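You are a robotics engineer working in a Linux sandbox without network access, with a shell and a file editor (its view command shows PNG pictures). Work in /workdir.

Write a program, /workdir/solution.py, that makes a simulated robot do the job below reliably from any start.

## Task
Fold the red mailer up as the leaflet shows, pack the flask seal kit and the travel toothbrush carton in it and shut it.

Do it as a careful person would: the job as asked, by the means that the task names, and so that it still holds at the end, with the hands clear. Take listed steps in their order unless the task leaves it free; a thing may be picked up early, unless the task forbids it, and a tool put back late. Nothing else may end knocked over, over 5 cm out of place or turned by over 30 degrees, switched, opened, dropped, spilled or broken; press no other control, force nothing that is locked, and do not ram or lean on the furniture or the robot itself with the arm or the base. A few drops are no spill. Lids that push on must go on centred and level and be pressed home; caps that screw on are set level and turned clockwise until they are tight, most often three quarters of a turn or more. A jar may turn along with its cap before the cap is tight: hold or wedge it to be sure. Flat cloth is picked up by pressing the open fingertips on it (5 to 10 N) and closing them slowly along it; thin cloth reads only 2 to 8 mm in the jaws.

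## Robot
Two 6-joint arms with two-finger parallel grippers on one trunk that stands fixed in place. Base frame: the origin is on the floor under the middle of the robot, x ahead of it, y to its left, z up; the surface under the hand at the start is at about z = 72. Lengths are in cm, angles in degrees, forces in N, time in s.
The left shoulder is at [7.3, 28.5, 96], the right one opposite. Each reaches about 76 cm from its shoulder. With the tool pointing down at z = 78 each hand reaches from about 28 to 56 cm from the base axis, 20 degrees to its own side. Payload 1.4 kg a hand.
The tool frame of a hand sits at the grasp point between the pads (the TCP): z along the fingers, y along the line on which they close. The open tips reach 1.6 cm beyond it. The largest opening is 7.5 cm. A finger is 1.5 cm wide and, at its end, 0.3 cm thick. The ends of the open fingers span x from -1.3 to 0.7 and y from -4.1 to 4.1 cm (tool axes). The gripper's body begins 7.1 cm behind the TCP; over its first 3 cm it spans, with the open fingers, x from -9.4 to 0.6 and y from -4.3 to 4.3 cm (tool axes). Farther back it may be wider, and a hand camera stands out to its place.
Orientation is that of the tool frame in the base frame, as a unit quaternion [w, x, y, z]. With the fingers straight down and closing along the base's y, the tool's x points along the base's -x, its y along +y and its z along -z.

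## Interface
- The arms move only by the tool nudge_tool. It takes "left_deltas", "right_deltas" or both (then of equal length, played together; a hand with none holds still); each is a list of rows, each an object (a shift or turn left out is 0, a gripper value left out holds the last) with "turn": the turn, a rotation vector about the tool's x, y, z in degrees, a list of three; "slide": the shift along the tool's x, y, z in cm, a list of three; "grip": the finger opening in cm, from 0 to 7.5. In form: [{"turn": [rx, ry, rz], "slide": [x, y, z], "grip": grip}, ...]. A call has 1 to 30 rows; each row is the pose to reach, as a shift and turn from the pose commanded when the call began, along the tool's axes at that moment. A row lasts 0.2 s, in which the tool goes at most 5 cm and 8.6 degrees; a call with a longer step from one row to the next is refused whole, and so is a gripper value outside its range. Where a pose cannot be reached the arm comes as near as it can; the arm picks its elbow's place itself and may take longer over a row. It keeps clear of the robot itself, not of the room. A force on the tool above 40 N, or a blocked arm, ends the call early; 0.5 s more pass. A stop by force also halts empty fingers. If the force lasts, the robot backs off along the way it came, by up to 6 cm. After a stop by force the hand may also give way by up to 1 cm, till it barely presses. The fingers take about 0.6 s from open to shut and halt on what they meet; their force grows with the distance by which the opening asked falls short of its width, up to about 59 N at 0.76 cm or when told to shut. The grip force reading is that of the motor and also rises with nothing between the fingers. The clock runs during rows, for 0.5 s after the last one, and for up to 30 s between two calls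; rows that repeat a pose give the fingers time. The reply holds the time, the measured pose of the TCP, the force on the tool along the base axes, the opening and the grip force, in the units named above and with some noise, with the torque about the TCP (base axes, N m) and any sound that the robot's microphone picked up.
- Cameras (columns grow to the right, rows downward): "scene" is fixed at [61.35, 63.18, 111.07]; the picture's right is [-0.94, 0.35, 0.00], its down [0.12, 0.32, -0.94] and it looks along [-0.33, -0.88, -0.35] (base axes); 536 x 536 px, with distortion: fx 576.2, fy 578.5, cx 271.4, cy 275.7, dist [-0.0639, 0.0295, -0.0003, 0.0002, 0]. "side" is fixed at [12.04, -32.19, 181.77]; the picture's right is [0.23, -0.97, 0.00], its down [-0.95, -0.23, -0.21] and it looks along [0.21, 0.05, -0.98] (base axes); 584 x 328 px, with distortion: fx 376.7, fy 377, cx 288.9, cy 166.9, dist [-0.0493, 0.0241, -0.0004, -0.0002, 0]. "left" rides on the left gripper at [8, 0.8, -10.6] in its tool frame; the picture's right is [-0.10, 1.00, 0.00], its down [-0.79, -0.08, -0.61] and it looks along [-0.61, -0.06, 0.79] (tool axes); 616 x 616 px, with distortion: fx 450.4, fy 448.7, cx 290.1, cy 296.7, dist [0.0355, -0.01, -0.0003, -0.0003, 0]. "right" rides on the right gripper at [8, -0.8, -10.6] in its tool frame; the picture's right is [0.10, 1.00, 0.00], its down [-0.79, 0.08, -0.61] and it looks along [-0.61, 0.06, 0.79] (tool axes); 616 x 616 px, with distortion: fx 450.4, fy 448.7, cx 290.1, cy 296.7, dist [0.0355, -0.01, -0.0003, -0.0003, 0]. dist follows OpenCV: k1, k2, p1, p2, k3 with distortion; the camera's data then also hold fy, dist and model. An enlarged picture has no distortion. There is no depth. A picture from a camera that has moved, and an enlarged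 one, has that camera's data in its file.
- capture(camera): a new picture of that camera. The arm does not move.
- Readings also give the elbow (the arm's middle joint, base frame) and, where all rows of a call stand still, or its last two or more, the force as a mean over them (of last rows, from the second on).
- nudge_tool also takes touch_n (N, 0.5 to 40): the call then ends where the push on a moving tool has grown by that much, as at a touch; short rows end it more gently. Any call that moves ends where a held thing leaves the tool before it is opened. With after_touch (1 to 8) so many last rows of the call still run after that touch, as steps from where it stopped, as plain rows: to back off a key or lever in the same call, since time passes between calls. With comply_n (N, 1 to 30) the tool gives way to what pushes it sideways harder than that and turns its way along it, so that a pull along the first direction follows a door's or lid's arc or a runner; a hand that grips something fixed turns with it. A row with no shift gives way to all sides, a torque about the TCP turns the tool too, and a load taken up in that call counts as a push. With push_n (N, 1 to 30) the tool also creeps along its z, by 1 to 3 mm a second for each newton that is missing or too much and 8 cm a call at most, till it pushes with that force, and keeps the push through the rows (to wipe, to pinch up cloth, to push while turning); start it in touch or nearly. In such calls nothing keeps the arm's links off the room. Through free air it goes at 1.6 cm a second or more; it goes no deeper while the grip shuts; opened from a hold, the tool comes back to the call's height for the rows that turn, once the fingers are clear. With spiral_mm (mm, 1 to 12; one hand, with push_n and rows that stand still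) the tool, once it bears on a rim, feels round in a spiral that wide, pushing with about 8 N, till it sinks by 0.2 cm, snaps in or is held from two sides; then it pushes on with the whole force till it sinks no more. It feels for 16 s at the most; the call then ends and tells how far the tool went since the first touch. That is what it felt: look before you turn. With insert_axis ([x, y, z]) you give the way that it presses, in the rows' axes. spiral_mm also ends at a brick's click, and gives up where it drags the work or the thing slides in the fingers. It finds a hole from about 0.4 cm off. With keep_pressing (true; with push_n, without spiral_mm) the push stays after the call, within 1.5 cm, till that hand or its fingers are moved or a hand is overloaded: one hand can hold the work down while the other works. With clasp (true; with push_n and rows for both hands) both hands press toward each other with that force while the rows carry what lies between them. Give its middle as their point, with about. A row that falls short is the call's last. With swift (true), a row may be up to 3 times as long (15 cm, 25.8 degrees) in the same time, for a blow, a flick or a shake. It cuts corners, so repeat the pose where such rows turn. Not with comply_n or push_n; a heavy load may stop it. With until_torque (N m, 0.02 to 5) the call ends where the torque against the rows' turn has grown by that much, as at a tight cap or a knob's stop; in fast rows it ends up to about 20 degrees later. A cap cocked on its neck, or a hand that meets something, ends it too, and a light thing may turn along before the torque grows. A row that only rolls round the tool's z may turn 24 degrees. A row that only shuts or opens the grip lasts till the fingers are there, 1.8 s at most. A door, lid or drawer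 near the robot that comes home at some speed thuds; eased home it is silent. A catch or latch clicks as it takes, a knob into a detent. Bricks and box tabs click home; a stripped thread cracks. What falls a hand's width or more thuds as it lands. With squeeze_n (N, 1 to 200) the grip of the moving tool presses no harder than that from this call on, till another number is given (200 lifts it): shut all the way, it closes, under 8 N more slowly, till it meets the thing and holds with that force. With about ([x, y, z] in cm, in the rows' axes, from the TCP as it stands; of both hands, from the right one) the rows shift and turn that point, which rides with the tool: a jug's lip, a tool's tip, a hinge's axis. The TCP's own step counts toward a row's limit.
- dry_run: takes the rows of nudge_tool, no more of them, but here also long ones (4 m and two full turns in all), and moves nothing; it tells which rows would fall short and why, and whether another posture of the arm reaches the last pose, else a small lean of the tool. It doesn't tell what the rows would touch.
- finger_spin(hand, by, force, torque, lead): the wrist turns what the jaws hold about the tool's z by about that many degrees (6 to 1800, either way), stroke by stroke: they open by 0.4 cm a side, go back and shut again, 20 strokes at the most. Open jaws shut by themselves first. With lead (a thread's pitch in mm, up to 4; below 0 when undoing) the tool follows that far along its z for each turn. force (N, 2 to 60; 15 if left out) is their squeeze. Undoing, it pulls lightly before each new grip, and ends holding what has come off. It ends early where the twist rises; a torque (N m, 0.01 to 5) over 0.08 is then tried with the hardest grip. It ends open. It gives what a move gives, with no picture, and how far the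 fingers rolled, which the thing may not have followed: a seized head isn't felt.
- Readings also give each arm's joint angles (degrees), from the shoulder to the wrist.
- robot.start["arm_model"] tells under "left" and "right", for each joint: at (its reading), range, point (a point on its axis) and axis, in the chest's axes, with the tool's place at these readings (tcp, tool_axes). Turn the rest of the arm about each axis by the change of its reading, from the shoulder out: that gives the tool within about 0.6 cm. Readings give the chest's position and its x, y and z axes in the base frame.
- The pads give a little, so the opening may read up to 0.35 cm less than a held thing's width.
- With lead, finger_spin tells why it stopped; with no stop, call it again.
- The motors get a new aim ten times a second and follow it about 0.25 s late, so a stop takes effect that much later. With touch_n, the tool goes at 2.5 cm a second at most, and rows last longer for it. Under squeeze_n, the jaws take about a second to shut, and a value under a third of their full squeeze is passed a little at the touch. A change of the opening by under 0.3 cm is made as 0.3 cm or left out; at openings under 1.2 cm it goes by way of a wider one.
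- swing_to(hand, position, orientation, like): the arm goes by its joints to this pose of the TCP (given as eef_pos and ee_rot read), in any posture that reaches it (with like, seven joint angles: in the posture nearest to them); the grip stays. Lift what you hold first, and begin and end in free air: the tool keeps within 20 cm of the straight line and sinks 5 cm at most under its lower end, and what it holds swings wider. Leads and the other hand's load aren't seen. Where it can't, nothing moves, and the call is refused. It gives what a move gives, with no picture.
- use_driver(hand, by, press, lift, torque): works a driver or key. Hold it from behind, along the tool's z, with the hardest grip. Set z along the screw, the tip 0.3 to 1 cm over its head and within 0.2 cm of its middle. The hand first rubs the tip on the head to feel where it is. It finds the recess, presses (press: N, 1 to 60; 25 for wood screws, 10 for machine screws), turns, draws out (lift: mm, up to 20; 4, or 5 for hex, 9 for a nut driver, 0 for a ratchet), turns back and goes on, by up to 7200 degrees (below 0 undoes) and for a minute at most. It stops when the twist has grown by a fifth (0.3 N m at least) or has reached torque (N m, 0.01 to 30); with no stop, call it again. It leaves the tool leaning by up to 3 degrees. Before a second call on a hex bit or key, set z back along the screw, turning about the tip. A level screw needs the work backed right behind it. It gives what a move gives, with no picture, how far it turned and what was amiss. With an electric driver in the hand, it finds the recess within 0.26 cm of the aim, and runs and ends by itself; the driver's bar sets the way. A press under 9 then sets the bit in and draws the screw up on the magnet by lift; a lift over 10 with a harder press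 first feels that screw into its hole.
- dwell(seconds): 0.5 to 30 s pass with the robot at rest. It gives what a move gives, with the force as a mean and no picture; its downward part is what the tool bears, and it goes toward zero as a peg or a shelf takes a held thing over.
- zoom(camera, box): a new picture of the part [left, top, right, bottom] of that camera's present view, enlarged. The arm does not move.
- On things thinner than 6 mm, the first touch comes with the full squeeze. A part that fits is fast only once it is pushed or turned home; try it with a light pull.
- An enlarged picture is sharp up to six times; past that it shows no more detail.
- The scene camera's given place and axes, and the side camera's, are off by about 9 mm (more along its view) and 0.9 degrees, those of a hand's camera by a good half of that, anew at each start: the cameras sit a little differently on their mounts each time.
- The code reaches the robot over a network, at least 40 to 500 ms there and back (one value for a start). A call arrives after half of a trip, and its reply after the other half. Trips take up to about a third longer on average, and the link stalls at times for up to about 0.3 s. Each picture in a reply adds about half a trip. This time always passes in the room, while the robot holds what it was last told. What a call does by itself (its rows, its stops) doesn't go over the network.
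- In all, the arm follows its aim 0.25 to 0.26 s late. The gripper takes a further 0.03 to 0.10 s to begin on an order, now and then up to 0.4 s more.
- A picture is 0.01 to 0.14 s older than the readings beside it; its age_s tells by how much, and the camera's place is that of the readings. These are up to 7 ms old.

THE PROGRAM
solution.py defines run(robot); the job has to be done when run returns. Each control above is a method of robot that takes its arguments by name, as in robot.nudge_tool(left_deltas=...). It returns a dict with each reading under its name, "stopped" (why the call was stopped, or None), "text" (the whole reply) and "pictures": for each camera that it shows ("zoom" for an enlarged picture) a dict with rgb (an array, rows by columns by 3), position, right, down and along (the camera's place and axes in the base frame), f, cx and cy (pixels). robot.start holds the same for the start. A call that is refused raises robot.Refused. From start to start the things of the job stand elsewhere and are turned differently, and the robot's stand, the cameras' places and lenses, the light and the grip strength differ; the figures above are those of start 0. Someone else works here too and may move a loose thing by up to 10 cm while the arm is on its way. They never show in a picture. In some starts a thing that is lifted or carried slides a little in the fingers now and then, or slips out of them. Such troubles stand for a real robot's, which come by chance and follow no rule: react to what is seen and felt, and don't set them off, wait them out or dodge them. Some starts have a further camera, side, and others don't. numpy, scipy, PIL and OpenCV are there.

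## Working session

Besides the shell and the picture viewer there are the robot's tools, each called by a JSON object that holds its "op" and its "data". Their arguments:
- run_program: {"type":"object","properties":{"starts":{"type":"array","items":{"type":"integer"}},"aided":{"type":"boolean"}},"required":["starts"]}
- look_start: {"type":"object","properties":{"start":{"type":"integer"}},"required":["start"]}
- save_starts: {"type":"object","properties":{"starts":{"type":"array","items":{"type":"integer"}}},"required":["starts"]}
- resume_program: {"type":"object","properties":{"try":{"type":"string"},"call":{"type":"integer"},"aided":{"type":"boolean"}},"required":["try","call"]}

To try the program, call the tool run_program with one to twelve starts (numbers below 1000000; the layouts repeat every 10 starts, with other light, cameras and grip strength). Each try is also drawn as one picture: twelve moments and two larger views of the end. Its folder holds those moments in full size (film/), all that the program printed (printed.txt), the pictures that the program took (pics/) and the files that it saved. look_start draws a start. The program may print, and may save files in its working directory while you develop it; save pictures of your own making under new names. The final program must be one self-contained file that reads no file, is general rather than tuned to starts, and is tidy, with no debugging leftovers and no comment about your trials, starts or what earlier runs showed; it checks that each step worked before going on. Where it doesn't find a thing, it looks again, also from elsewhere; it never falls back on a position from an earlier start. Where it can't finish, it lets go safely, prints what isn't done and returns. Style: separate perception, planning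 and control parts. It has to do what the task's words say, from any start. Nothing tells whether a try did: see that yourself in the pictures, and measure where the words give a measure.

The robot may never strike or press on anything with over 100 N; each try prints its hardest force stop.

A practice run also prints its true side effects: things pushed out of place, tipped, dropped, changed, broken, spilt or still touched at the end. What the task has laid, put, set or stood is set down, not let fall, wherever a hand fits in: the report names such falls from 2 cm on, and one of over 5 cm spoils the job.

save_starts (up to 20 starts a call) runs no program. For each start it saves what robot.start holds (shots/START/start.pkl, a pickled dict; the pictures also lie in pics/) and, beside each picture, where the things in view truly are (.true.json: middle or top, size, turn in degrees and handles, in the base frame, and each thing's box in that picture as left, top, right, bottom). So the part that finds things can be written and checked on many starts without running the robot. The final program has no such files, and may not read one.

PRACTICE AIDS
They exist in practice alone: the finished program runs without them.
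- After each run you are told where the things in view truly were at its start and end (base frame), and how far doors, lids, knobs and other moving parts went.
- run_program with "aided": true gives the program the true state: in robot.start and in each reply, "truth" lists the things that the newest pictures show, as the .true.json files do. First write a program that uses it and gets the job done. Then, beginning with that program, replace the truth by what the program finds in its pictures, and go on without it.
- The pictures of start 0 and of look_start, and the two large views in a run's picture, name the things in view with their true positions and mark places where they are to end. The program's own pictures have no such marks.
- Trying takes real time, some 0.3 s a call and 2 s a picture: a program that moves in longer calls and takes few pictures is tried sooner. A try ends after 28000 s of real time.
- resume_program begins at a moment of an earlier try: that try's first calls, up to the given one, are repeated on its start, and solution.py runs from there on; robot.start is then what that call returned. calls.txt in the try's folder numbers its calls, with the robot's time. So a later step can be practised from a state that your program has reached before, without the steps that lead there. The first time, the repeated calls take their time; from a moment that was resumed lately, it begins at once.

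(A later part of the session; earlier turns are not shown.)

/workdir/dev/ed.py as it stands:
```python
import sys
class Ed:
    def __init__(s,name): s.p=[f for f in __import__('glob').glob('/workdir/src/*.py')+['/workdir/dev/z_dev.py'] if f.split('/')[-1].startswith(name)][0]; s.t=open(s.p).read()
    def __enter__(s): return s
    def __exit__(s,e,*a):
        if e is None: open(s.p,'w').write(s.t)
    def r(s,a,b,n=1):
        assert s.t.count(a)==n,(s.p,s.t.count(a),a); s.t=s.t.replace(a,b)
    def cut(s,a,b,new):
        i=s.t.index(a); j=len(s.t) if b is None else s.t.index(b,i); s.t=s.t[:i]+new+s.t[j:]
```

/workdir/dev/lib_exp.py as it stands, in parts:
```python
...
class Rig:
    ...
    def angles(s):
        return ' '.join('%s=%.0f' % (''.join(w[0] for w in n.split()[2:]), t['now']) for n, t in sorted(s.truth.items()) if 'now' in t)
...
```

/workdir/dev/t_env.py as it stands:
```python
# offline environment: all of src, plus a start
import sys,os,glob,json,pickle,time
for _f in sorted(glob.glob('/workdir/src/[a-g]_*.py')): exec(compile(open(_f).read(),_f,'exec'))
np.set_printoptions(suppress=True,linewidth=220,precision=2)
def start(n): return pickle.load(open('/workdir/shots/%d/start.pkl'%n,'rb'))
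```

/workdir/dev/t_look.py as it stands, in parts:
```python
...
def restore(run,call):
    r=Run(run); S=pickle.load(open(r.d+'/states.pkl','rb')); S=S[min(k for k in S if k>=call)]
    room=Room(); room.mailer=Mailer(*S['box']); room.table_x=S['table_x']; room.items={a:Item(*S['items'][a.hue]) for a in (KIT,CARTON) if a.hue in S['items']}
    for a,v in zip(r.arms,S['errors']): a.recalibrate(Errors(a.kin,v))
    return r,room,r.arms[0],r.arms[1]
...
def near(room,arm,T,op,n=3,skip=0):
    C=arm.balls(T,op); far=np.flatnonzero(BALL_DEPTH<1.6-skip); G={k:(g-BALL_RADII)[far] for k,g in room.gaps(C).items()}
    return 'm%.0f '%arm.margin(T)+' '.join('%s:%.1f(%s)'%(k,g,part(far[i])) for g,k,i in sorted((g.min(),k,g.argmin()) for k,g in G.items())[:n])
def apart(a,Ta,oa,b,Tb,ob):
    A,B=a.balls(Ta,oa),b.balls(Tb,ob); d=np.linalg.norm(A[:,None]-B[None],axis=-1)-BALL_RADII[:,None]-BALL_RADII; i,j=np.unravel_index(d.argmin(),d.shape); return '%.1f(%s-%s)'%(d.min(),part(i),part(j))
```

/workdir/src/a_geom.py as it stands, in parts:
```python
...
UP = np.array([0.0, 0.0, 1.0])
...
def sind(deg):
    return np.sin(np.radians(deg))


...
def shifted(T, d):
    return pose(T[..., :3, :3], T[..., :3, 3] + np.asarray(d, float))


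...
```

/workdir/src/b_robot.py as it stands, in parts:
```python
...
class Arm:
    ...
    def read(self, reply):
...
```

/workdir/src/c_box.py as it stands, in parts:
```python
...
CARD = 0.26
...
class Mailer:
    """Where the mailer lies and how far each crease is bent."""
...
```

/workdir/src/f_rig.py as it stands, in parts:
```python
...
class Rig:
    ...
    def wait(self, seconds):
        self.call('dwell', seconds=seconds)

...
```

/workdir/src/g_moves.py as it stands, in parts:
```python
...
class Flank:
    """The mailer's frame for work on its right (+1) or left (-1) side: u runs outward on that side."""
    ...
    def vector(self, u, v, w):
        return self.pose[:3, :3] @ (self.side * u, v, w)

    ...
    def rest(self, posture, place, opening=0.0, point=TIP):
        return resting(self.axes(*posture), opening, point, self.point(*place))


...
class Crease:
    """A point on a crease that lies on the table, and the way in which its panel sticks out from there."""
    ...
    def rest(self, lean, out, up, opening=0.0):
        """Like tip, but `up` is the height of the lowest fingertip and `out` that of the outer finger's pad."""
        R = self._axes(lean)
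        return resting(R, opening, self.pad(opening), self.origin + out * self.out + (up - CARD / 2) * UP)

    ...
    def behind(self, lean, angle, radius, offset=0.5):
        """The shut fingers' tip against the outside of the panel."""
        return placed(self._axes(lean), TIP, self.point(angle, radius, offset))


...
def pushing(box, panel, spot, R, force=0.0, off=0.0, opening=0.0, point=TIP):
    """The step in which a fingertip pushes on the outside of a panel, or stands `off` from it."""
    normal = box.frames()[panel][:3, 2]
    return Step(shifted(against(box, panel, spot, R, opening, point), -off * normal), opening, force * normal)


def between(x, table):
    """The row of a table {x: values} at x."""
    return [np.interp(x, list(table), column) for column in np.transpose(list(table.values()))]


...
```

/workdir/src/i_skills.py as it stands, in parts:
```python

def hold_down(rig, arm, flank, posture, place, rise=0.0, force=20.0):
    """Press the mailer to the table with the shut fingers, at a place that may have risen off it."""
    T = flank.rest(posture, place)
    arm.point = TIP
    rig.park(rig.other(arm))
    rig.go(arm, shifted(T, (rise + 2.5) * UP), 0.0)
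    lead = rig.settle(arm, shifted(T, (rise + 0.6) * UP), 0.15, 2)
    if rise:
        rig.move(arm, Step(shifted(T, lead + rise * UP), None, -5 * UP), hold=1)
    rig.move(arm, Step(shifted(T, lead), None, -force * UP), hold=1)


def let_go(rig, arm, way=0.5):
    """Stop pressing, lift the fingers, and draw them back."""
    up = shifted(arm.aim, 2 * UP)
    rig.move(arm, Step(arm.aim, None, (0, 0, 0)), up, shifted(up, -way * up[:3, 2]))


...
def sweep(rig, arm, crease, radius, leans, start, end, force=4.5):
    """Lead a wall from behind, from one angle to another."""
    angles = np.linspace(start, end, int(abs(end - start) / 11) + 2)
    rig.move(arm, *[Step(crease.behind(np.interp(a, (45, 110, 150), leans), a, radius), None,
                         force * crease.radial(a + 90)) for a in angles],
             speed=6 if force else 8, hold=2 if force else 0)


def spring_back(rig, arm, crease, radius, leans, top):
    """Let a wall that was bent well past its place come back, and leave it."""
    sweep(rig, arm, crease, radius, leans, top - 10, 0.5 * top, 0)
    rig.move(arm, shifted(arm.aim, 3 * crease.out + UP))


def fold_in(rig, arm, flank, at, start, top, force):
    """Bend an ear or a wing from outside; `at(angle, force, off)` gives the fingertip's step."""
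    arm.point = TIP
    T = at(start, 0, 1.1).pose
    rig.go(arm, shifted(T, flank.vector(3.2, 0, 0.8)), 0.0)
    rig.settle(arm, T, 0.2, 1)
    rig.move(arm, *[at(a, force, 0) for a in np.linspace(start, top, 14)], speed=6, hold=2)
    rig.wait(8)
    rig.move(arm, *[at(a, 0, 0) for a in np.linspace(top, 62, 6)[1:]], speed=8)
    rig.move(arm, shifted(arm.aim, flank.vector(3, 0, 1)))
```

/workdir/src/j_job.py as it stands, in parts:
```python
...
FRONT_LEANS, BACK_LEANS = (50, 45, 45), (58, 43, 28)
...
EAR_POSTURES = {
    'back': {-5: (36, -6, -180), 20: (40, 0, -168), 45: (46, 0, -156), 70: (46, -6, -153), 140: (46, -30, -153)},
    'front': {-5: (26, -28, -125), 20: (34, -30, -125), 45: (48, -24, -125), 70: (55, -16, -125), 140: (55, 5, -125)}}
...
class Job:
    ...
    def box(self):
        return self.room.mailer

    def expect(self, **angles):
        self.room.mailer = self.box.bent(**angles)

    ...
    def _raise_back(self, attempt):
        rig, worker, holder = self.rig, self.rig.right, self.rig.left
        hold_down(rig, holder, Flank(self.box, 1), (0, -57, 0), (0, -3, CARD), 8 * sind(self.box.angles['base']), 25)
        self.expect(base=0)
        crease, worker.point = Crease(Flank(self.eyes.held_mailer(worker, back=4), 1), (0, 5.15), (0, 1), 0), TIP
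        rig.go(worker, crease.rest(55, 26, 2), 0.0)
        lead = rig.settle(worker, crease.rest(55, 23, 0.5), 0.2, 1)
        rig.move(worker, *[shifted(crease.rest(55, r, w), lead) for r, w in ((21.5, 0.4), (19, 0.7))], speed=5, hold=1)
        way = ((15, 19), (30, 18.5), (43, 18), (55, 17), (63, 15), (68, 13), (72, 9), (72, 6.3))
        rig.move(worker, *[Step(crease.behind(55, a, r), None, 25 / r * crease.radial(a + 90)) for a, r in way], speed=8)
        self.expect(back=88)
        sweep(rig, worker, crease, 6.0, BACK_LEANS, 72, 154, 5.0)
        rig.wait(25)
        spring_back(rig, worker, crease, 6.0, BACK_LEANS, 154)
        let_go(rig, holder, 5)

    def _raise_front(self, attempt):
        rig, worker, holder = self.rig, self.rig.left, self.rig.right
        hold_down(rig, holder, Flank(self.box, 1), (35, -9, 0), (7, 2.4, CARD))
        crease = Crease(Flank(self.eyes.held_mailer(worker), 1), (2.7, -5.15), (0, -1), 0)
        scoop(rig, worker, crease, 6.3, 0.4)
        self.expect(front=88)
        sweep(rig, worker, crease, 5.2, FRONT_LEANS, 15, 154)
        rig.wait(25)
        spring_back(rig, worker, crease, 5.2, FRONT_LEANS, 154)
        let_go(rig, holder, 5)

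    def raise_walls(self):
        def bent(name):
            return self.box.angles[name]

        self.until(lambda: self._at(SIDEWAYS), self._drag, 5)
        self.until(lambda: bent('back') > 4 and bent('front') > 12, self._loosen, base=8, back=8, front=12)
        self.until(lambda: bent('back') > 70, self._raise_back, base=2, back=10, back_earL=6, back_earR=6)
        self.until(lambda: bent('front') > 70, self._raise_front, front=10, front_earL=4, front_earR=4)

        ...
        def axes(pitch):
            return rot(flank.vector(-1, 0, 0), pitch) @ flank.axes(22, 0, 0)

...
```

{"op": "resume_program", "data": {"try": "063_start4", "call": 142, "aided": true}}

```text
start 4: the program ran to its end; ended at 778 s after 62 calls; force stops 0; side effects: spares mailer is still touched; spares mailer front is still touched; picture: runs/068_start4/film.png
truly, at the start (base frame, cm): red mailer middle [45.6, 6.1, 72.1], turned -102.0 degrees; flask seal kit middle [56.2, 40.2, 72.9], turned -168.0 degrees; red mailer inside top [46.0, 6.0, 72.3], turned -102.0 degrees; travel toothbrush carton middle [52.6, -21.5, 72.9], turned -156.0 degrees; red mailer right inner wall middle [41.3, -13.3, 72.1], turned to -0.0 degrees (shut 90.0, open 0.0); red mailer right wall top middle [42.0, -10.0, 72.1], turned to -0.0 degrees (shut 90.0, open 0.0); red mailer left inner wall middle [49.9, 25.5, 72.1], turned to -0.0 degrees (shut 90.0, open 0.0)
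truly, at the end (base frame, cm): red mailer middle [42.4, 8.7, 72.1], turned 179.0 degrees; flask seal kit middle [41.3, 42.1, 72.9], turned -179.0 degrees; red mailer inside top [42.4, 8.3, 72.3], turned 179.0 degrees; travel toothbrush carton middle [41.8, -41.4, 72.9], turned 180.0 degrees; red mailer front wall middle [42.6, 16.8, 73.2], turned to 18.8 degrees (shut 90.0, open 0.0); red mailer back wall middle [42.3, 3.5, 75.3], turned to 89.7 degrees (shut 90.0, open 0.0); red mailer lid middle [42.3, 3.4, 83.4], turned to -0.4 degrees (shut 90.0, open 0.0); red mailer right back ear middle [30.7, 2.9, 75.2], turned to -22.3 degrees (shut 90.0, open 0.0); red mailer right front ear middle [30.9, 17.0, 73.1], turned to 0.0 degrees (shut 90.0, open 0.0); red mailer right lid wing middle [31.3, 3.7, 83.4], turned to 0.1 degrees (shut 90.0, open 0.0); red mailer left front ear middle [54.4, 16.4, 73.1], turned to 0.0 degrees (shut 90.0, open 0.0); red mailer left back ear middle [53.9, 2.4, 75.2], turned to -22.3 degrees (shut 90.0, open 0.0); red mailer left lid wing middle [53.3, 3.2, 83.4], turned to 0.0 degrees (shut 90.0, open 0.0); red mailer right outer wall middle [29.4, 9.0, 72.1], turned to -0.0 degrees (shut 90.0, open 0.0); red mailer left outer wall middle [55.4, 8.3, 72.1], turned to 0.0 degrees (shut 90.0, open 0.0); red mailer tuck flap middle [42.3, 3.4, 91.2], turned to 1.1 degrees (shut 90.0, open 0.0)
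truly, parts that move: red mailer right inner wall turns from 90 (shut) to 0 (open) degrees: -0 at the start, -0 to -0 on the way, -0 at the end; red mailer right wall top turns from 90 (shut) to 0 (open) degrees: -0 at the start, -0 to -0 on the way, 0 at the end; red mailer left inner wall turns from 90 (shut) to 0 (open) degrees: -0 at the start, -0 to -0 on the way, -0 at the end; red mailer lid turns from 90 (shut) to 0 (open) degrees: -0.1 at the start, -7 to 2.5 on the way, -0.4 at the end; red mailer tuck flap turns from 90 (shut) to 0 (open) degrees: 0 at the start, 0 to 1.2 on the way, 1.1 at the end; red mailer right front ear turns from 90 (shut) to 0 (open) degrees: 0 at the start, 0 to 0 on the way, 0 at the end; red mailer front wall turns from 90 (shut) to 0 (open) degrees: 23.6 at the start, 18.8 to 23.6 on the way, 18.8 at the end; red mailer right lid wing turns from 90 (shut) to 0 (open) degrees: 0.1 at the start, 0.1 to 0.1 on the way, 0.1 at the end
```

```bash
cd /workdir; dev/lg 68; cat dev/vl.py dev/rl.py; cat src/d_see.py | sed -n '/^def silhouette/,/^def search_mailer/p'
```

```text
--- 068_start4
== _raise_back [] 0 call 142 t 0
#151 _raise_back box 43.1 8.3 179 err(-0.0 0.1 0)  back=10/10
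top {'back': 136.4, 'lid': 1.1, 'beL': -3.5} [-5.65, -6.31, 5.59]
waited 0 {'back': 136.4, 'lid': 1.1, 'beL': -3.5} [-5.65, -6.31, 5.59]
rest {'back': 69.6, 'lid': 1.1, 'beL': -1.2} [0.1, 0.3, 0.1]
rest later {'back': 69.6, 'lid': 1.1, 'beL': -1.2} [-0.04, -0.02, 0.76]
top {'back': 136.7, 'lid': 0.8, 'beL': -4.0} [-5.41, -5.83, 4.98]
waited 1 {'back': 137.4, 'lid': 0.8, 'beL': -5.2} [-1.7, -3.37, 4.4]
rest {'back': 79.8, 'lid': 0.7, 'beL': -1.1} [3.6, 3.0, -1.7]
rest later {'back': 79.8, 'lid': 0.7, 'beL': -1.1} [0.21, 0.26, 0.64]
top {'back': 136.8, 'lid': 0.6, 'beL': -4.2} [-4.5, -5.31, 5.2]
waited 5 {'back': 138.5, 'lid': 0.6, 'beL': -7.5} [-0.52, -2.52, 4.5]
rest {'back': 80.7, 'lid': 0.6, 'beL': -1.1} [5.3, 1.0, -2.0]
rest later {'back': 80.7, 'lid': 0.6, 'beL': -1.1} [0.21, 0.17, 0.59]
top {'back': 142.8, 'lid': 0.6, 'beL': -16.5} [-1.32, -5.17, 8.67]
waited 1 {'back': 144.3, 'lid': 0.6, 'beL': -22.0} [-0.42, -4.58, 7.52]
rest {'back': 85.1, 'lid': 0.6, 'beL': -9.8} [0.0, 0.3, 1.7]
rest later {'back': 85.1, 'lid': 0.6, 'beL': -9.7} [-0.22, 0.07, 0.8]
top {'back': 148.2, 'lid': -3.6, 'beL': -31.9} [-3.11, -9.07, 13.44]
waited 1 {'back': 150.3, 'lid': -7.0, 'beL': -42.0} [0.17, -6.24, 12.08]
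rest {'back': 89.8, 'lid': -0.4, 'beL': -22.3} [0.4, 0.7, 1.6]
rest later {'back': 89.7, 'lid': -0.4, 'beL': -22.3} [0.15, 0.07, 0.65]
DONE call 204 t 777.5
exec(open('/workdir/dev/t_look.py').read())
# vl.py run size call...
r=Run(sys.argv[1]); ims=[];lab=[]
for n in sys.argv[3:]:
    pics,e,d,got,tb=r.load(r.index(int(n)))
    ims+=[misfit_image(p,got) for p in pics]; lab+=[p.n for p in pics]
sz=int(sys.argv[2]); montage(ims,min(len(ims),max(2,1600//sz)),size=(sz,sz),labels=lab)
exec(open('/workdir/dev/t_look.py').read())
# re-run the looks of runs: rl.py run[:call,call] ...
for arg in sys.argv[1:]:
    n,_,calls=arg.partition(':'); r=Run(n)
    for i in ([r.index(int(c)) for c in calls.split(',')] if calls else range(len(r.looks))):
        pics,e,d,got,tb=r.load(i); t0=time.time(); box,v=track_mailer(e,pics,d); dt=time.time()-t0
        m=np.concatenate([np.abs(match_edges(box,p,3).distances)<2.5 for p in pics]); mf=np.sum([misfit(box,p) for p in pics],0)
        D=inv(tb.pose)@box.pose if tb else np.eye(4)
        print(n,pics[-1].n,r.looks[i]['caller'][:11],'err(%.2f %.2f %.1f)'%(D[0,3],D[1,3],bearing(D[0,0],D[1,0])),'ok' if v.sound else 'BAD','%d/%d'%(m.sum(),len(m)),'bare%.0f stray%.0f'%tuple(mf),'%.1fs'%dt,' '.join('%s=%.0f/%.0f'%(short(k),box.angles[k],tb.known[k]) for k in PANELS if tb and k in tb.known and (k in d or abs(box.angles[k]-tb.known[k])>3.5)))
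def silhouette(box, picture):
    return picture.paint([apply(F, np.insert(PANELS[name][3], 2, 0, 1)) for name, F in facing(box, picture).items()])


def search_mailer(box, pictures, reach, steps):
```

```bash
cd /workdir; python3 dev/rl.py 67.4:270,283,297; python3 dev/vl.py 67.4 520 270 283 297; sed -n '/^def misfit/,/^def search_item/p' src/d_see.py
```

```text
67.4 270 _fold_ear err(-0.05 0.01 -0.3) BAD 72/92 bare0 stray0 0.4s 
67.4 283 _fold_ear err(-0.05 -0.10 -0.3) BAD 70/92 bare1 stray0 0.3s 
67.4 297 _fold_ear err(-0.14 -0.08 -0.4) ok 75/92 bare1 stray0 0.1s 
def misfit(box, picture):
    """The areas (cm2) where the mailer should show and does not, and where red shows close beside it."""
    model, scale = silhouette(box, picture), picture.scale(box.pose[:3, 3])
    _, labels = cv2.connectedComponents(np.uint8(picture.solid_red))
    stray = np.isin(labels, labels[model & (labels > 0)]) & ~model & grown(model, 3 * scale)
    return [opened(wrong, 0.3 * scale).sum() / scale ** 2 for wrong in (model & picture.light, stray)]


def in_view(box, points, eye):
    """Which points of the card no other panel covers."""
    seen = np.ones(len(points), bool)
    for name, F in box.frames().items():
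        P, E = apply(inv(F), points) - CARD / 2 * UP, apply(inv(F), eye) - CARD / 2 * UP
        through = P + (P[:, 2] / (P[:, 2] - E[2] + 1e-9))[:, None] * (E - P)
        normals, offsets = HULLS[name]
        seen &= ~((P[:, 2] * np.sign(E[2]) < -0.05) & ((through[:, :2] @ normals.T - offsets).max(1) < 0.2))
    return seen


Edges = namedtuple('Edges', 'points panels distances slopes')


def _probe(picture, frames, lift):
    """The panels' rims, their outward directions, their pixels, and the normals to them in the picture."""
    points = np.concatenate([apply(F, RIMS[name][0] + lift * UP) for name, F in frames.items()])
    outward = np.concatenate([RIMS[name][1] @ F[:3, :3].T for name, F in frames.items()])
    along = np.concatenate([np.cross(RIMS[name][1], UP) @ F[:3, :3].T for name, F in frames.items()])
    pixels = picture.project(points)
    return points, outward, pixels, unit(picture.project(points + 0.05 * along) - pixels + 1e-9)[:, ::-1] * (1, -1)


def _nearest_peaks(picture, points, pixels, normals, keep, reach, response):
    """Search across the kept points for the nearest peak of a response; NaN where there is none."""
    around = pixels[:, None] + np.array([-4, 0, 4])[:, None] * normals[:, None]
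    keep = keep & (picture.depth(points) > 8) & (sample(~picture.hidden, around) > 0.99).all(1)
    points, pixels, normals = points[keep], pixels[keep], normals[keep]
    offsets = np.arange(-reach - 1, reach + 2)

    def read(image, across, along=0):
        return sample(image, pixels[:, None] + (offsets + across)[:, None] * normals[:, None]
                      + along * normals[:, None, ::-1] * (1, -1))

    strength, valid = response(read)
    before, peak, after = strength[:, :-2], strength[:, 1:-1], strength[:, 2:]
    good = (peak >= before) & (peak > after) & valid[:, 1:-1]
    places = offsets[1:-1] + 0.5 * (before - after) / np.minimum(before - 2 * peak + after, -1e-9)
    nearest = np.where(good, np.abs(places), np.inf).argmin(1)
    distances = np.where(good, places, np.nan)[np.arange(len(points)), nearest]
    slopes = [((picture.project(points + 0.01 * e) - pixels) * normals).sum(1) / 0.01 for e in np.eye(3)]
    return Edges(points, RIM_PANELS[keep], distances, np.transpose(slopes))


def match_edges(box, picture, reach):
    """Points of the mailer's edges, how many pixels from each the edge shows, and how that changes as they move.

    Against the room an edge shows where red ends; against the mailer itself, as the pale line of its cut face.
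    """
    def red_ends(read):
        drop = read(picture.redness, -1) - read(picture.redness, 1)
        return drop, ((drop > 0.035) & (read(picture.red, -3) > 0.5) & (read(picture.red, 3) < 0.5)
                      & (read(picture.hidden, 3) < 0.01))

    def pale_line(read):
        middle, left, right = (np.mean([read(picture.paleness, across, along) for along in (-3, -1, 1, 3)], 0)
                               for across in (0, -4, 4))
        return middle, (middle > np.maximum(left, right) + 0.05) & (np.maximum(left, right) < 0.66)

    model, scale, eye = silhouette(box, picture), picture.scale(box.pose[:3, 3]), picture.pose[:3, 3]
    points, _, pixels, normals = _probe(picture, facing(box, picture), 0)
    beside = np.array([2.0, 0.45 * scale + 2])[:, None, None]
    ahead, behind = (sample(model, pixels + s * beside * normals) > 0.5 for s in (1, -1))
    normals[ahead[0]] *= -1
    bounding = ahead[0] & ~behind.any(0) | behind[0] & ~ahead.any(0)
    outer = _nearest_peaks(picture, points, pixels, normals, bounding, reach, red_ends)
    points, outward, pixels, normals = _probe(picture, box.frames(), CARD / 2)
    showing = (RIM_IS_CUT & ahead.all(0) & behind.all(0) & ((unit(eye - points) * outward).sum(1) > 0.45)
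               & (points[:, 2] > TABLE_Z + 1) & in_view(box, points, eye))
    inner = _nearest_peaks(picture, points, pixels, normals, showing, reach, pale_line)
    return Edges(*map(np.concatenate, zip(outer, inner)))


Verdict = namedtuple('Verdict', 'cost share sound')


def judge(box, pictures):
    """How badly the mailer explains the pictures, the share of its edges that show, and if that will do."""
    bare, stray = np.sum([misfit(box, picture) for picture in pictures], 0)
    matched = np.concatenate([np.abs(match_edges(box, picture, 3).distances) < 2.5 for picture in pictures])
    share = matched.sum() / (len(matched) + 10)
    return Verdict(bare + stray + 0.1 * (~matched).sum() - 0.2 * matched.sum(), share, bare < 6 and share > 0.7)


def fit_mailer(expected, pictures, spreads, shake=(0.06, 0.12), reaches=(24, 16, 10, 6, 4, 3)):
    """Fit the mailer's edges to the pictures.

    `spreads` tells how far its place, its yaw and its creases may be from what is expected, `shake` the same of
    the cameras, which are moved too. Returns the mailer and the covariance of the unknowns, the cameras' last.
    """
    creases = [name for name in spreads if name in PANELS]
    own = 3 + len(creases)
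    prior = np.diag(1 / np.square([spreads['place']] * 2 + [spreads['yaw']] + [spreads[name] for name in creases]
                                  + list(np.repeat(shake, 3)) * len(pictures)))
    x, box = np.zeros(len(prior)), expected
    for picture in pictures:
        picture.pose = picture.given
    for reach in reaches:
        frames, rows, distances = box.frames(), [], []
        for i, picture in enumerate(pictures):
            edges = match_edges(box, picture, reach)
            points, panels, d, slopes = (column[np.isfinite(edges.distances)] for column in edges)
            J = np.zeros((len(d), len(x)))
            J[:, :2], J[:, 2] = slopes[:, :2], np.radians(np.cross(points - box.pose[:3, 3], slopes)[:, 2])
            for j, name in enumerate(creases):
                _, point, axis, _ = PANELS[name]
                levers = np.cross(points - apply(frames[name], (*point, CARD / 2)), slopes)
                J[:, 3 + j] = np.radians(levers @ frames[name][:3, :2] @ axis) * np.isin(panels, CARRIED[name])
            J[:, own + 6 * i:own + 6 * i + 6] = -np.hstack(
                [slopes, np.radians(np.cross(points - picture.pose[:3, 3], slopes))])
            rows.append(J)
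            distances.append(d)
        J, distances, step = np.concatenate(rows), np.concatenate(distances), np.zeros(len(x))
        for _ in range(6):
            weights = 0.25 / (max(0.7, reach / 6) ** 2 + (distances - J @ step) ** 2)
            H = J.T @ (J * weights[:, None]) + prior
            step = np.linalg.solve(H, J.T @ (weights * distances) - prior @ x)
        x += step
        box = expected.at(expected.x + x[0], expected.y + x[1], expected.yaw + x[2]).bent(
            **{name: expected.angles[name] + change for name, change in zip(creases, x[3:])})
        for picture, change in zip(pictures, x[own:].reshape(-1, 6)):
            picture.pose = pose(from_rotvec(change[3:]) @ picture.given[:3, :3], picture.given[:3, 3] + change[:3])
    return box, np.linalg.inv(H)


def track_mailer(expected, pictures, doubts):
    """The mailer in the pictures, and the verdict on it; `doubts` are the spreads of creases that may be far off."""
    spreads = dict({name: 2.5 if abs(a) > 12 else 1.0 for name, a in expected.angles.items()}, place=1.5, yaw=4.0)
    spreads.update(dict({'base': 0.3}, **doubts))

    def better(best, start):
        box, _ = fit_mailer(start, pictures, spreads, reaches=(24, 16, 10, 6, 4, 3) if best is None else (10, 6, 4, 3))
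        verdict = judge(box, pictures)
        return (box, verdict) if best is None or verdict.cost < best[1].cost - 1.5 else best

    best = better(None, expected)
    if not best[1].sound:
        best = better(best, search_mailer(expected, pictures, (12, 12, 30), (1.0, 1.0, 4))[0])
    for name in [name for name in doubts if name in PANELS and doubts[name] > 7] * 2:
        box = best[0]
        other = min((box.bent(**{name: a}) for a in range(0, 121, 6)), key=lambda other: judge(other, pictures).cost)
        if abs(other.angles[name] - box.angles[name]) > 5:
            best = better(best, other)
    return best


def search_item(article, picture, level=TABLE_Z):
```

View /tmp/a.png

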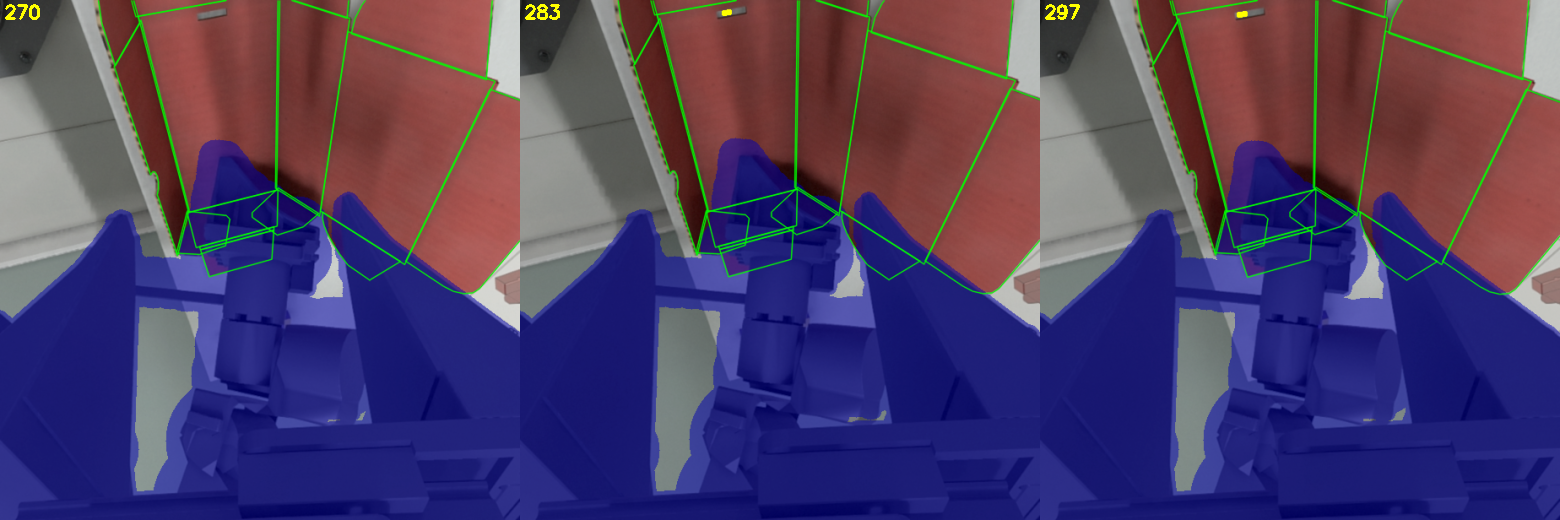

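```bash
cd /workdir; cat > /tmp/e.py <<'E'
exec(open('dev/ed.py').read())
with Ed('d') as e: e.r("share > 0.7)","share > 0.62)")
with Ed('i') as e:
    e.r("def hold_down(rig, arm, flank, posture, place, rise=0.0, force=20.0):","def hold_down(rig, arm, flank, posture, place, rise=0.0):")
    e.r("None, -force * UP), hold=1)","None, -22 * UP), hold=1)")
    e.r("def fold_in(",'''def crease_wall(rig, arm, crease, radius, leans, start):
    """Bend a wall over as far as it goes and keep it there, so that it comes back to about upright."""
    sweep(rig, arm, crease, radius, leans, start, 135)
    sweep(rig, arm, crease, radius, leans, 135, 148, 13)
    rig.wait(25)
    spring_back(rig, arm, crease, radius, leans, 148)


def fold_in(''')
with Ed('j') as e:
    e.r("(0, -57, 0), (0, -3, CARD), 8 * sind(self.box.angles['base']), 25)","(0, -55, 0), (0, -2, CARD), 7 * sind(self.box.angles['base']))")
    e.cut("        self.expect(back=88)","        let_go",'''        self.expect(back=86, back_earL=-14, back_earR=-14)
        crease_wall(rig, worker, crease, 5.6, BACK_LEANS, 72)
''')
    e.r("(35, -9, 0), (7, 2.4, CARD))","(30, -8, 0), (5.5, 2.6, CARD))")
    e.cut("        self.expect(front=88)\n        sweep","    def raise_walls",'''        self.expect(front=86, front_earL=-14, front_earR=-14)
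        crease_wall(rig, worker, crease, 5.2, FRONT_LEANS, 15)
        let_go(rig, holder, 1)

''')
    e.r("front_earL=4, front_earR=4","front_earL=6, front_earR=6")
E
python3 /tmp/e.py; cat > /tmp/h3.py <<'E'
exec(open('/workdir/dev/t_look.py').read())
r,room,L,R=restore('67.4',221)
for side,arm in ((1,R),(-1,L)):
  for wall in ('back','front'):
    for a in (-1,-12,-22):
        room.mailer=box=Mailer(41,0,-90,{'back':86,'front':86,wall+'_earL':a,wall+'_earR':a}); f=Flank(box,side); ear=wall+'_ear'+f.letter
        T=pushing(box,ear,(12.7*side,9.3 if wall=='back' else -9.3),f.axes(*between(a,EAR_POSTURES[wall])),0,1.1).pose
        T0=pushing(box,ear,(12.7*side,9.3 if wall=='back' else -9.3),f.axes(*between(a,EAR_POSTURES[wall])),0,0).pose
        print(side,wall,a,near(room,arm,shifted(T,f.vector(3.2,0,.8)),0.,1),'|',near(room,arm,T,0.,2),'|',near(room,arm,T0,0.,3,1.5))
room.mailer=box=Mailer(41,9,178,dict(back=86,back_earL=-14,back_earR=-14)); f=Flank(box,1); c=Crease(f,(2.7,-5.15),(0,-1),0)
T=f.rest((30,-8,0),(5.5,2.6,CARD)); print(near(room,R,T,0.0,4,1)); W=c.behind(45,148,5.2); print(apart(L,W,0.,R,T,0.))
E
python3 /tmp/h3.py
```

```text
Traceback (most recent call last):
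  File "/tmp/h3.py", line 7, in <module>
    T=pushing(box,ear,(12.7*side,9.3 if wall=='back' else -9.3),f.axes(*between(a,EAR_POSTURES[wall])),0,1.1).pose
                                                                                  ^^^^^^^^^^^^
NameError: name 'EAR_POSTURES' is not defined
```

```bash
cd /workdir; head -8 dev/t_see.py; sed -i 's/\[a-[a-i]\]_/[a-j]_/' dev/t_see.py; python3 /tmp/h3.py
```

```text
exec(open('/workdir/dev/t_env.py').read())
def montage(ims,n,path='/tmp/a.png',size=None,labels=None):
    h=max(i.shape[0] for i in ims); w=max(i.shape[1] for i in ims)
    if size: w,h=size
    out=[]
    for k,i in enumerate(ims):
        s=min(w/i.shape[1],h/i.shape[0]); i=cv2.resize(i,None,fx=s,fy=s,interpolation=cv2.INTER_AREA if s<1 else cv2.INTER_CUBIC)
        o=np.zeros((h,w,3),np.uint8); o[:i.shape[0],:i.shape[1]]=i[:h,:w]Traceback (most recent call last):
  File "/tmp/h3.py", line 7, in <module>
    T=pushing(box,ear,(12.7*side,9.3 if wall=='back' else -9.3),f.axes(*between(a,EAR_POSTURES[wall])),0,1.1).pose
                                                                                  ^^^^^^^^^^^^
NameError: name 'EAR_POSTURES' is not defined
```

```bash
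cd /workdir; cat dev/t_env.py; sed -i -E 's/\[a-[a-i]\]_/[a-j]_/' dev/t_env.py; python3 /tmp/h3.py
```

```text
# offline environment: all of src, plus a start
import sys,os,glob,json,pickle,time
for _f in sorted(glob.glob('/workdir/src/[a-g]_*.py')): exec(compile(open(_f).read(),_f,'exec'))
np.set_printoptions(suppress=True,linewidth=220,precision=2)
def start(n): return pickle.load(open('/workdir/shots/%d/start.pkl'%n,'rb'))
1 back -1 m26 zone2:1.7(arm10) | m20 back_earR:1.0(f2) zone2:1.7(arm10) | m20 back_earR:0.3(f2) wingR:2.2(f4) zone2:2.8(arm10)
1 back -12 m22 zone2:1.3(arm10) | m17 back_earR:0.8(f2) zone2:1.4(arm10) | m17 back_earR:0.2(f2) wingR:1.9(f5) zone2:2.4(arm10)
1 back -22 m21 zone2:0.6(arm10) | m16 zone2:0.7(arm10) back_earR:0.7(f2) | m16 back_earR:0.1(f2) wingR:1.6(f5) zone2:1.7(arm10)
1 front -1 m16 zone0:1.1(cam) | m17 front_earR:1.0(f1) zone0:1.1(cam) | m20 front_earR:0.9(f2) zone0:2.2(cam) front:3.6(f2)
1 front -12 m15 zone0:0.5(cam) | m16 zone0:0.5(cam) front_earR:0.9(f1) | m19 front_earR:0.8(f2) zone0:1.6(cam) front:3.7(f2)
1 front -22 m14 zone0:-0.0(cam) | m16 zone0:-0.0(cam) front_earR:0.8(f1) | m18 front_earR:0.7(f2) zone0:1.0(cam) front:3.7(f2)
-1 back -1 m29 back_earL:1.9(f0) | m23 back_earL:1.0(f2) wingL:2.2(f5) | m23 back_earL:0.3(f2) wingL:2.2(f4) lid:3.5(cam)
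-1 back -12 m25 back_earL:1.6(f0) | m20 back_earL:0.8(f2) wingL:1.8(f7) | m20 back_earL:0.2(f2) wingL:1.9(f5) lid:2.6(cam)
-1 back -22 m24 back_earL:1.4(f0) | m19 back_earL:0.7(f2) lid:1.2(cam) | m20 back_earL:0.1(f2) wingL:1.6(f5) lid:1.8(cam)
-1 front -1 m23 zone0:1.1(cam) | m24 front_earL:1.0(f1) zone0:1.1(cam) | m26 front_earL:0.9(f2) zone0:2.2(cam) front:3.6(f2)
-1 front -12 m22 zone0:0.5(cam) | m23 zone0:0.5(cam) front_earL:0.9(f1) | m25 front_earL:0.8(f2) zone0:1.6(cam) front:3.7(f2)
-1 front -22 m21 zone0:-0.0(cam) | m22 zone0:-0.0(cam) front_earL:0.8(f1) | m24 front_earL:0.7(f2) zone0:1.0(cam) front:3.7(f2)
m48 wingR:0.1(palm) lid:0.3(palm) base:0.9(f1) table:1.1(f1)
1.5(palm-palm)
```

```bash
cd /workdir; cat > /tmp/e.py <<'E'
exec(open('dev/ed.py').read())
with Ed('j') as e:
    e.r("'front': {-5: (26, -28, -125),","'front': {-15: (26, -22, -125),")
E
python3 /tmp/e.py; python3 /tmp/h3.py | grep "^.* front"; dev/mk "RESUME=('063_start4',142,2); LAST=5; VERBOSE=('_roll_side',); SPY='side'"
```

```text
1 front -1 m19 zone0:1.5(cam) | m19 front_earR:1.0(f1) zone0:1.5(cam) | m22 front_earR:0.9(f2) zone0:2.6(cam) front:3.6(f2)
1 front -12 m20 zone0:1.2(cam) | m21 front_earR:0.8(f1) zone0:1.2(cam) | m23 front_earR:0.8(f2) zone0:2.3(cam) front:3.6(f2)
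1 front -22 m20 zone0:0.8(cam) | m21 front_earR:0.7(f1) zone0:0.8(cam) | m23 front_earR:0.7(f2) zone0:1.8(cam) front:3.6(f2)
-1 front -1 m26 zone0:1.5(cam) | m26 front_earL:1.0(f1) zone0:1.5(cam) | m29 front_earL:0.9(f2) zone0:2.6(cam) front:3.6(f2)
-1 front -12 m27 zone0:1.2(cam) | m28 front_earL:0.8(f1) zone0:1.2(cam) | m30 front_earL:0.8(f2) zone0:2.3(cam) front:3.6(f2)
-1 front -22 m27 zone0:0.8(cam) | m28 front_earL:0.7(f1) zone0:0.8(cam) | m30 front_earL:0.7(f2) zone0:1.8(cam) front:3.6(f2)
```

{"op": "resume_program", "data": {"try": "063_start4", "call": 142, "aided": true}}

```text
start 4: the program ran to its end; ended at 900 s after 209 calls; force stops 0; side effects: none; picture: runs/069_start4/film.png
truly, at the start (base frame, cm): red mailer middle [45.6, 6.1, 72.1], turned -102.0 degrees; flask seal kit middle [56.2, 40.2, 72.9], turned -168.0 degrees; red mailer inside top [46.0, 6.0, 72.3], turned -102.0 degrees; travel toothbrush carton middle [52.6, -21.5, 72.9], turned -156.0 degrees; red mailer right inner wall middle [41.3, -13.3, 72.1], turned to -0.0 degrees (shut 90.0, open 0.0); red mailer right wall top middle [42.0, -10.0, 72.1], turned to -0.0 degrees (shut 90.0, open 0.0); red mailer left inner wall middle [49.9, 25.5, 72.1], turned to -0.0 degrees (shut 90.0, open 0.0)
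truly, at the end (base frame, cm): red mailer middle [40.6, 0.1, 72.1], turned -89.0 degrees; flask seal kit middle [41.3, 42.1, 72.9], turned -179.0 degrees; red mailer inside top [41.0, 0.1, 72.3], turned -89.0 degrees; travel toothbrush carton middle [41.8, -41.4, 72.9], turned 180.0 degrees; red mailer tuck flap middle [47.4, 0.2, 91.1], turned to 1.1 degrees (shut 90.0, open 0.0); red mailer left wall top middle [40.5, 9.7, 78.6], turned to 69.9 degrees (shut 90.0, open 0.0); red mailer right lid wing middle [47.0, -10.8, 83.4], turned to 0.0 degrees (shut 90.0, open 0.0); red mailer left lid wing middle [46.6, 11.2, 83.4], turned to 1.3 degrees (shut 90.0, open 0.0); red mailer right front ear middle [37.8, -9.5, 75.2], turned to 86.2 degrees (shut 90.0, open 0.0); red mailer lid middle [46.8, 0.2, 83.4], turned to 0.6 degrees (shut 90.0, open 0.0); red mailer left front ear middle [37.5, 9.6, 75.2], turned to 89.5 degrees (shut 90.0, open 0.0); red mailer front wall middle [35.4, 0.1, 75.3], turned to 88.0 degrees (shut 90.0, open 0.0); red mailer left inner wall middle [40.5, 9.2, 75.6], turned to 107.8 degrees (shut 90.0, open 0.0); red mailer left outer wall middle [40.5, 10.0, 75.3], turned to 89.8 degrees (shut 90.0, open 0.0); red mailer right back ear middle [44.0, -9.6, 75.4], turned to 81.7 degrees (shut 90.0, open 0.0); red mailer left back ear middle [43.7, 9.7, 75.4], turned to 89.5 degrees (shut 90.0, open 0.0)
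truly, parts that move: red mailer right inner wall turns from 90 (shut) to 0 (open) degrees: -0 at the start, -0 to -0 on the way, 0 at the end; red mailer right wall top turns from 90 (shut) to 0 (open) degrees: -0 at the start, -0 to 0.1 on the way, 0.1 at the end; red mailer left inner wall turns from 90 (shut) to 0 (open) degrees: -0 at the start, -0 to 110.2 on the way, 107.8 at the end; red mailer lid turns from 90 (shut) to 0 (open) degrees: -0.1 at the start, -0.3 to 2.4 on the way, 0.6 at the end; red mailer tuck flap turns from 90 (shut) to 0 (open) degrees: 0 at the start, 0 to 1.2 on the way, 1.1 at the end; red mailer right front ear turns from 90 (shut) to 0 (open) degrees: 0 at the start, -27.9 to 145.6 on the way, 86.2 at the end; red mailer front wall turns from 90 (shut) to 0 (open) degrees: 23.6 at the start, 21.1 to 147 on the way, 88 at the end; red mailer right lid wing turns from 90 (shut) to 0 (open) degrees: 0.1 at the start, 0 to 0.1 on the way, 0 at the end
```

```bash
cd /workdir; dev/lg 69
```

```text
--- 069_start4
== _raise_back [] 0 call 142 t 0
#152 _raise_back box 43.1 8.2 179 err(-0.0 0.1 0)  back=10/10
#166  box 43.0 8.4 178 err(0.1 -0.1 0)  back=85/86 beR=-12/-12 beL=-12/-12
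== _raise_front [] 0 call 166 t 430.9
#175 _raise_front box 43.1 8.3 179 err(-0.0 0.1 0)  
   !! arms gap 1.36 _raise_front
#189  box 43.2 8.1 178 err(-0.1 0.1 0)  front=87/88 feR=-12/-14 feL=-14/-14
== _turn [] 0 call 189 t 513.8
#204  box 40.9 -0.1 -90 err(0.0 -0.1 0)  
== _fold_ear [1, 'back'] 0 call 204 t 552.7
#211 _fold_ear box 40.9 -0.3 -90 err(0.2 -0.1 0)  
#223  box 41.1 -0.1 -90 err(-0.0 -0.0 -0)  back=64/65 beR=82/82
== _fold_ear [1, 'front'] 0 call 223 t 612.7
#231 _fold_ear box 40.8 -0.2 -90 err(0.0 -0.3 0)  
#242  box 41.2 -0.3 -90 err(0.0 -0.0 0)  front=71/71 feR=87/86
== _fold_ear [-1, 'back'] 0 call 242 t 672.2
#251 _fold_ear box 41.1 -0.2 -90 err(-0.0 -0.1 0)  
#264  box 41.2 -0.2 -89 err(0.0 0.0 0)  back=65/65 beL=83/83
== _fold_ear [-1, 'front'] 0 call 264 t 740.4
#272 _fold_ear box 41.2 0.0 -89 err(-0.2 0.0 0)  
#284  box 41.3 -0.1 -89 err(0.1 -0.0 0)  front=71/71 feL=89/89
== _roll_side [-1] 0 call 284 t 798.9
      287 r at [4.6, -6.3, 3.7] aim [4.6, -6.3, 3.6] F [1, 0, 1] o 3.8
      288 r at [4.5, -6.3, 3.6] aim [4.6, -6.3, 3.6] F [1, -1, 1] o 0.26
          true (-0.1 0.1 -0)  back=66 beL=83 beR=82 front=71 feL=89 feR=86
      290 r at [4.7, -5.7, 3.5] aim [4.6, -5.4, 3.8] F [1, -3, 12] o 0.26
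          true (-0.1 0.0 -0)  front=86
      293 l at [-11.4, 5.8, 11.8] aim [-11.5, 6.1, 11.9] F [-1, 3, -2] o 0.0
          true (-0.1 0.0 -0) tilt2 back=93 front=88 wL=4
      295 l at [-16.5, 9.8, 12.0] aim [-16.5, 9.8, 12.0] F [4, -7, 3] o 0.0
          true (-0.1 0.0 -0)  back=87 front=86 wL=1
      298 l at [-24.5, -2.7, 0.6] aim [-24.6, -2.4, 0.8] F [0, -1, 1] o 0.0
      299 l at [-24.6, -2.4, 0.6] aim [-24.8, -2.2, 0.9] F [0, -1, -1] o 0.0
      300 r at [5.0, -5.9, 5.0] aim [4.8, -5.7, 5.3] F [-2, 3, -3] o 0.26
          true (0.2 -0.4 -0) tilt6 back=85 front=77
      302 l at [-21.3, -1.6, 0.5] aim [-20.6, -2.2, 0.7] F [-4, 2, -1] o 0.0
          true (1.0 -0.1 -1) tilt5 oL=2
      304 r at [5.6, -5.9, 3.6] aim [4.6, -5.4, 3.8] F [4, -3, 17] o 0.26
          true (1.1 -0.2 -1)  front=88 iL=2 oL=5 tL=3
#307 _roll_side box 41.0 -1.2 -91 err(0.0 -0.1 0)  oL=5/5
      309 l at [-6.9, -2.3, 7.1] aim [-7.1, -2.4, 7.2] F [-1, -1, 3] o 2.54
          true (0.1 0.2 -1)  back=83 beL=88 iL=12 oL=85 tL=83
      311 l at [-7.4, -2.2, 7.1] aim [-7.5, -2.4, 7.3] F [3, 3, 1] o 3.33
          true (0.1 0.2 -1)  oL=82 tL=87
      313 l at [-7.7, -2.3, 6.9] aim [-7.5, -2.4, 6.6] F [0, -1, 22] o 3.33
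          true (0.1 0.2 -1)  oL=80 tL=90
      315 l at [-8.9, -2.3, 6.5] aim [-9.6, -2.4, 6.8] F [5, 4, -1] o 7.35
          true (0.1 0.2 -1)  iL=15 oL=87 tL=92
      317 l at [-8.9, -2.6, 1.6] aim [-9.6, -2.4, 2.0] F [0, -2, 3] o 3.65
          true (0.1 0.2 -1)  iL=63 oL=89 tL=94
      319 l at [-9.5, -2.6, 1.9] aim [-9.5, -2.4, 2.2] F [0, 1, 0] o 0.85
          true (0.1 0.1 -1)  iL=110 tL=70
      321 l at [-9.6, -2.7, 1.9] aim [-9.5, -2.4, 1.8] F [-2, -3, 15] o 0.85
          true (0.1 0.1 -1)  
      323 l at [-9.6, -2.7, 1.3] aim [-9.5, -2.4, 1.8] F [-1, -1, -1] o 2.95
          true (-0.0 0.1 -0)  
      325 l at [-9.3, -1.5, 8.0] aim [-9.4, -1.5, 8.2] F [-2, -3, 0] o 0.0
          true (-0.0 0.1 -0)  
      327 l at [-9.3, -1.5, 7.2] aim [-9.4, -1.5, 7.4] F [0, 1, 1] o 0.0
      328 l at [-9.4, -1.5, 7.2] aim [-9.5, -1.5, 7.5] F [2, 1, -1] o 0.0
      329 l at [-9.5, -1.6, 7.3] aim [-9.5, -1.5, 7.7] F [0, -2, 0] o 0.0
      330 l at [-9.6, -1.8, 7.1] aim [-9.5, -1.5, 7.0] F [-1, -2, 14] o 0.0
          true (-0.0 0.1 -0)  iL=108
      332 l at [-9.7, -1.8, 7.1] aim [-9.5, -1.5, 7.0] F [-1, -2, 23] o 0.0
          true (-0.0 0.1 -0)  
      334 l at [-10.0, -2.2, 6.6] aim [-9.5, -1.5, 7.0] F [0, -1, 29] o 0.0
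          true (-0.0 0.1 -0)  
      336 l at [-9.4, -2.1, 10.9] aim [-9.5, -2.0, 10.9] F [2, 3, -2] o 0.0
          true (-0.0 0.1 -0)  
      338 r at [3.9, -5.0, 4.0] aim [3.6, -4.9, 3.8] F [1, -1, 2] o 0.26
          true (-0.9 0.2 1) tilt1 
      340 r at [3.9, -5.0, 3.8] aim [3.6, -4.9, 3.8] F [2, -2, 1] o 3.46
          true (-0.8 0.2 1)  
      342 r at [6.6, -5.3, 7.9] aim [6.4, -5.1, 7.9] F [-1, 1, -3] o 3.46
          true (-0.8 0.2 1)  
#347  box 41.2 -0.3 -89 err(-0.0 0.0 0) BAD front=87/88 back=85/84 oL=89/90 tL=92/70 iL=87/108
#351  box 41.2 -0.4 -90 err(0.0 0.0 0)  front=87/88 oL=90/90 tL=92/70 iL=87/108
FAILED rolling the side walls over it would not stay run:2149 roll_sides:1924 until:2128 until:1648
```

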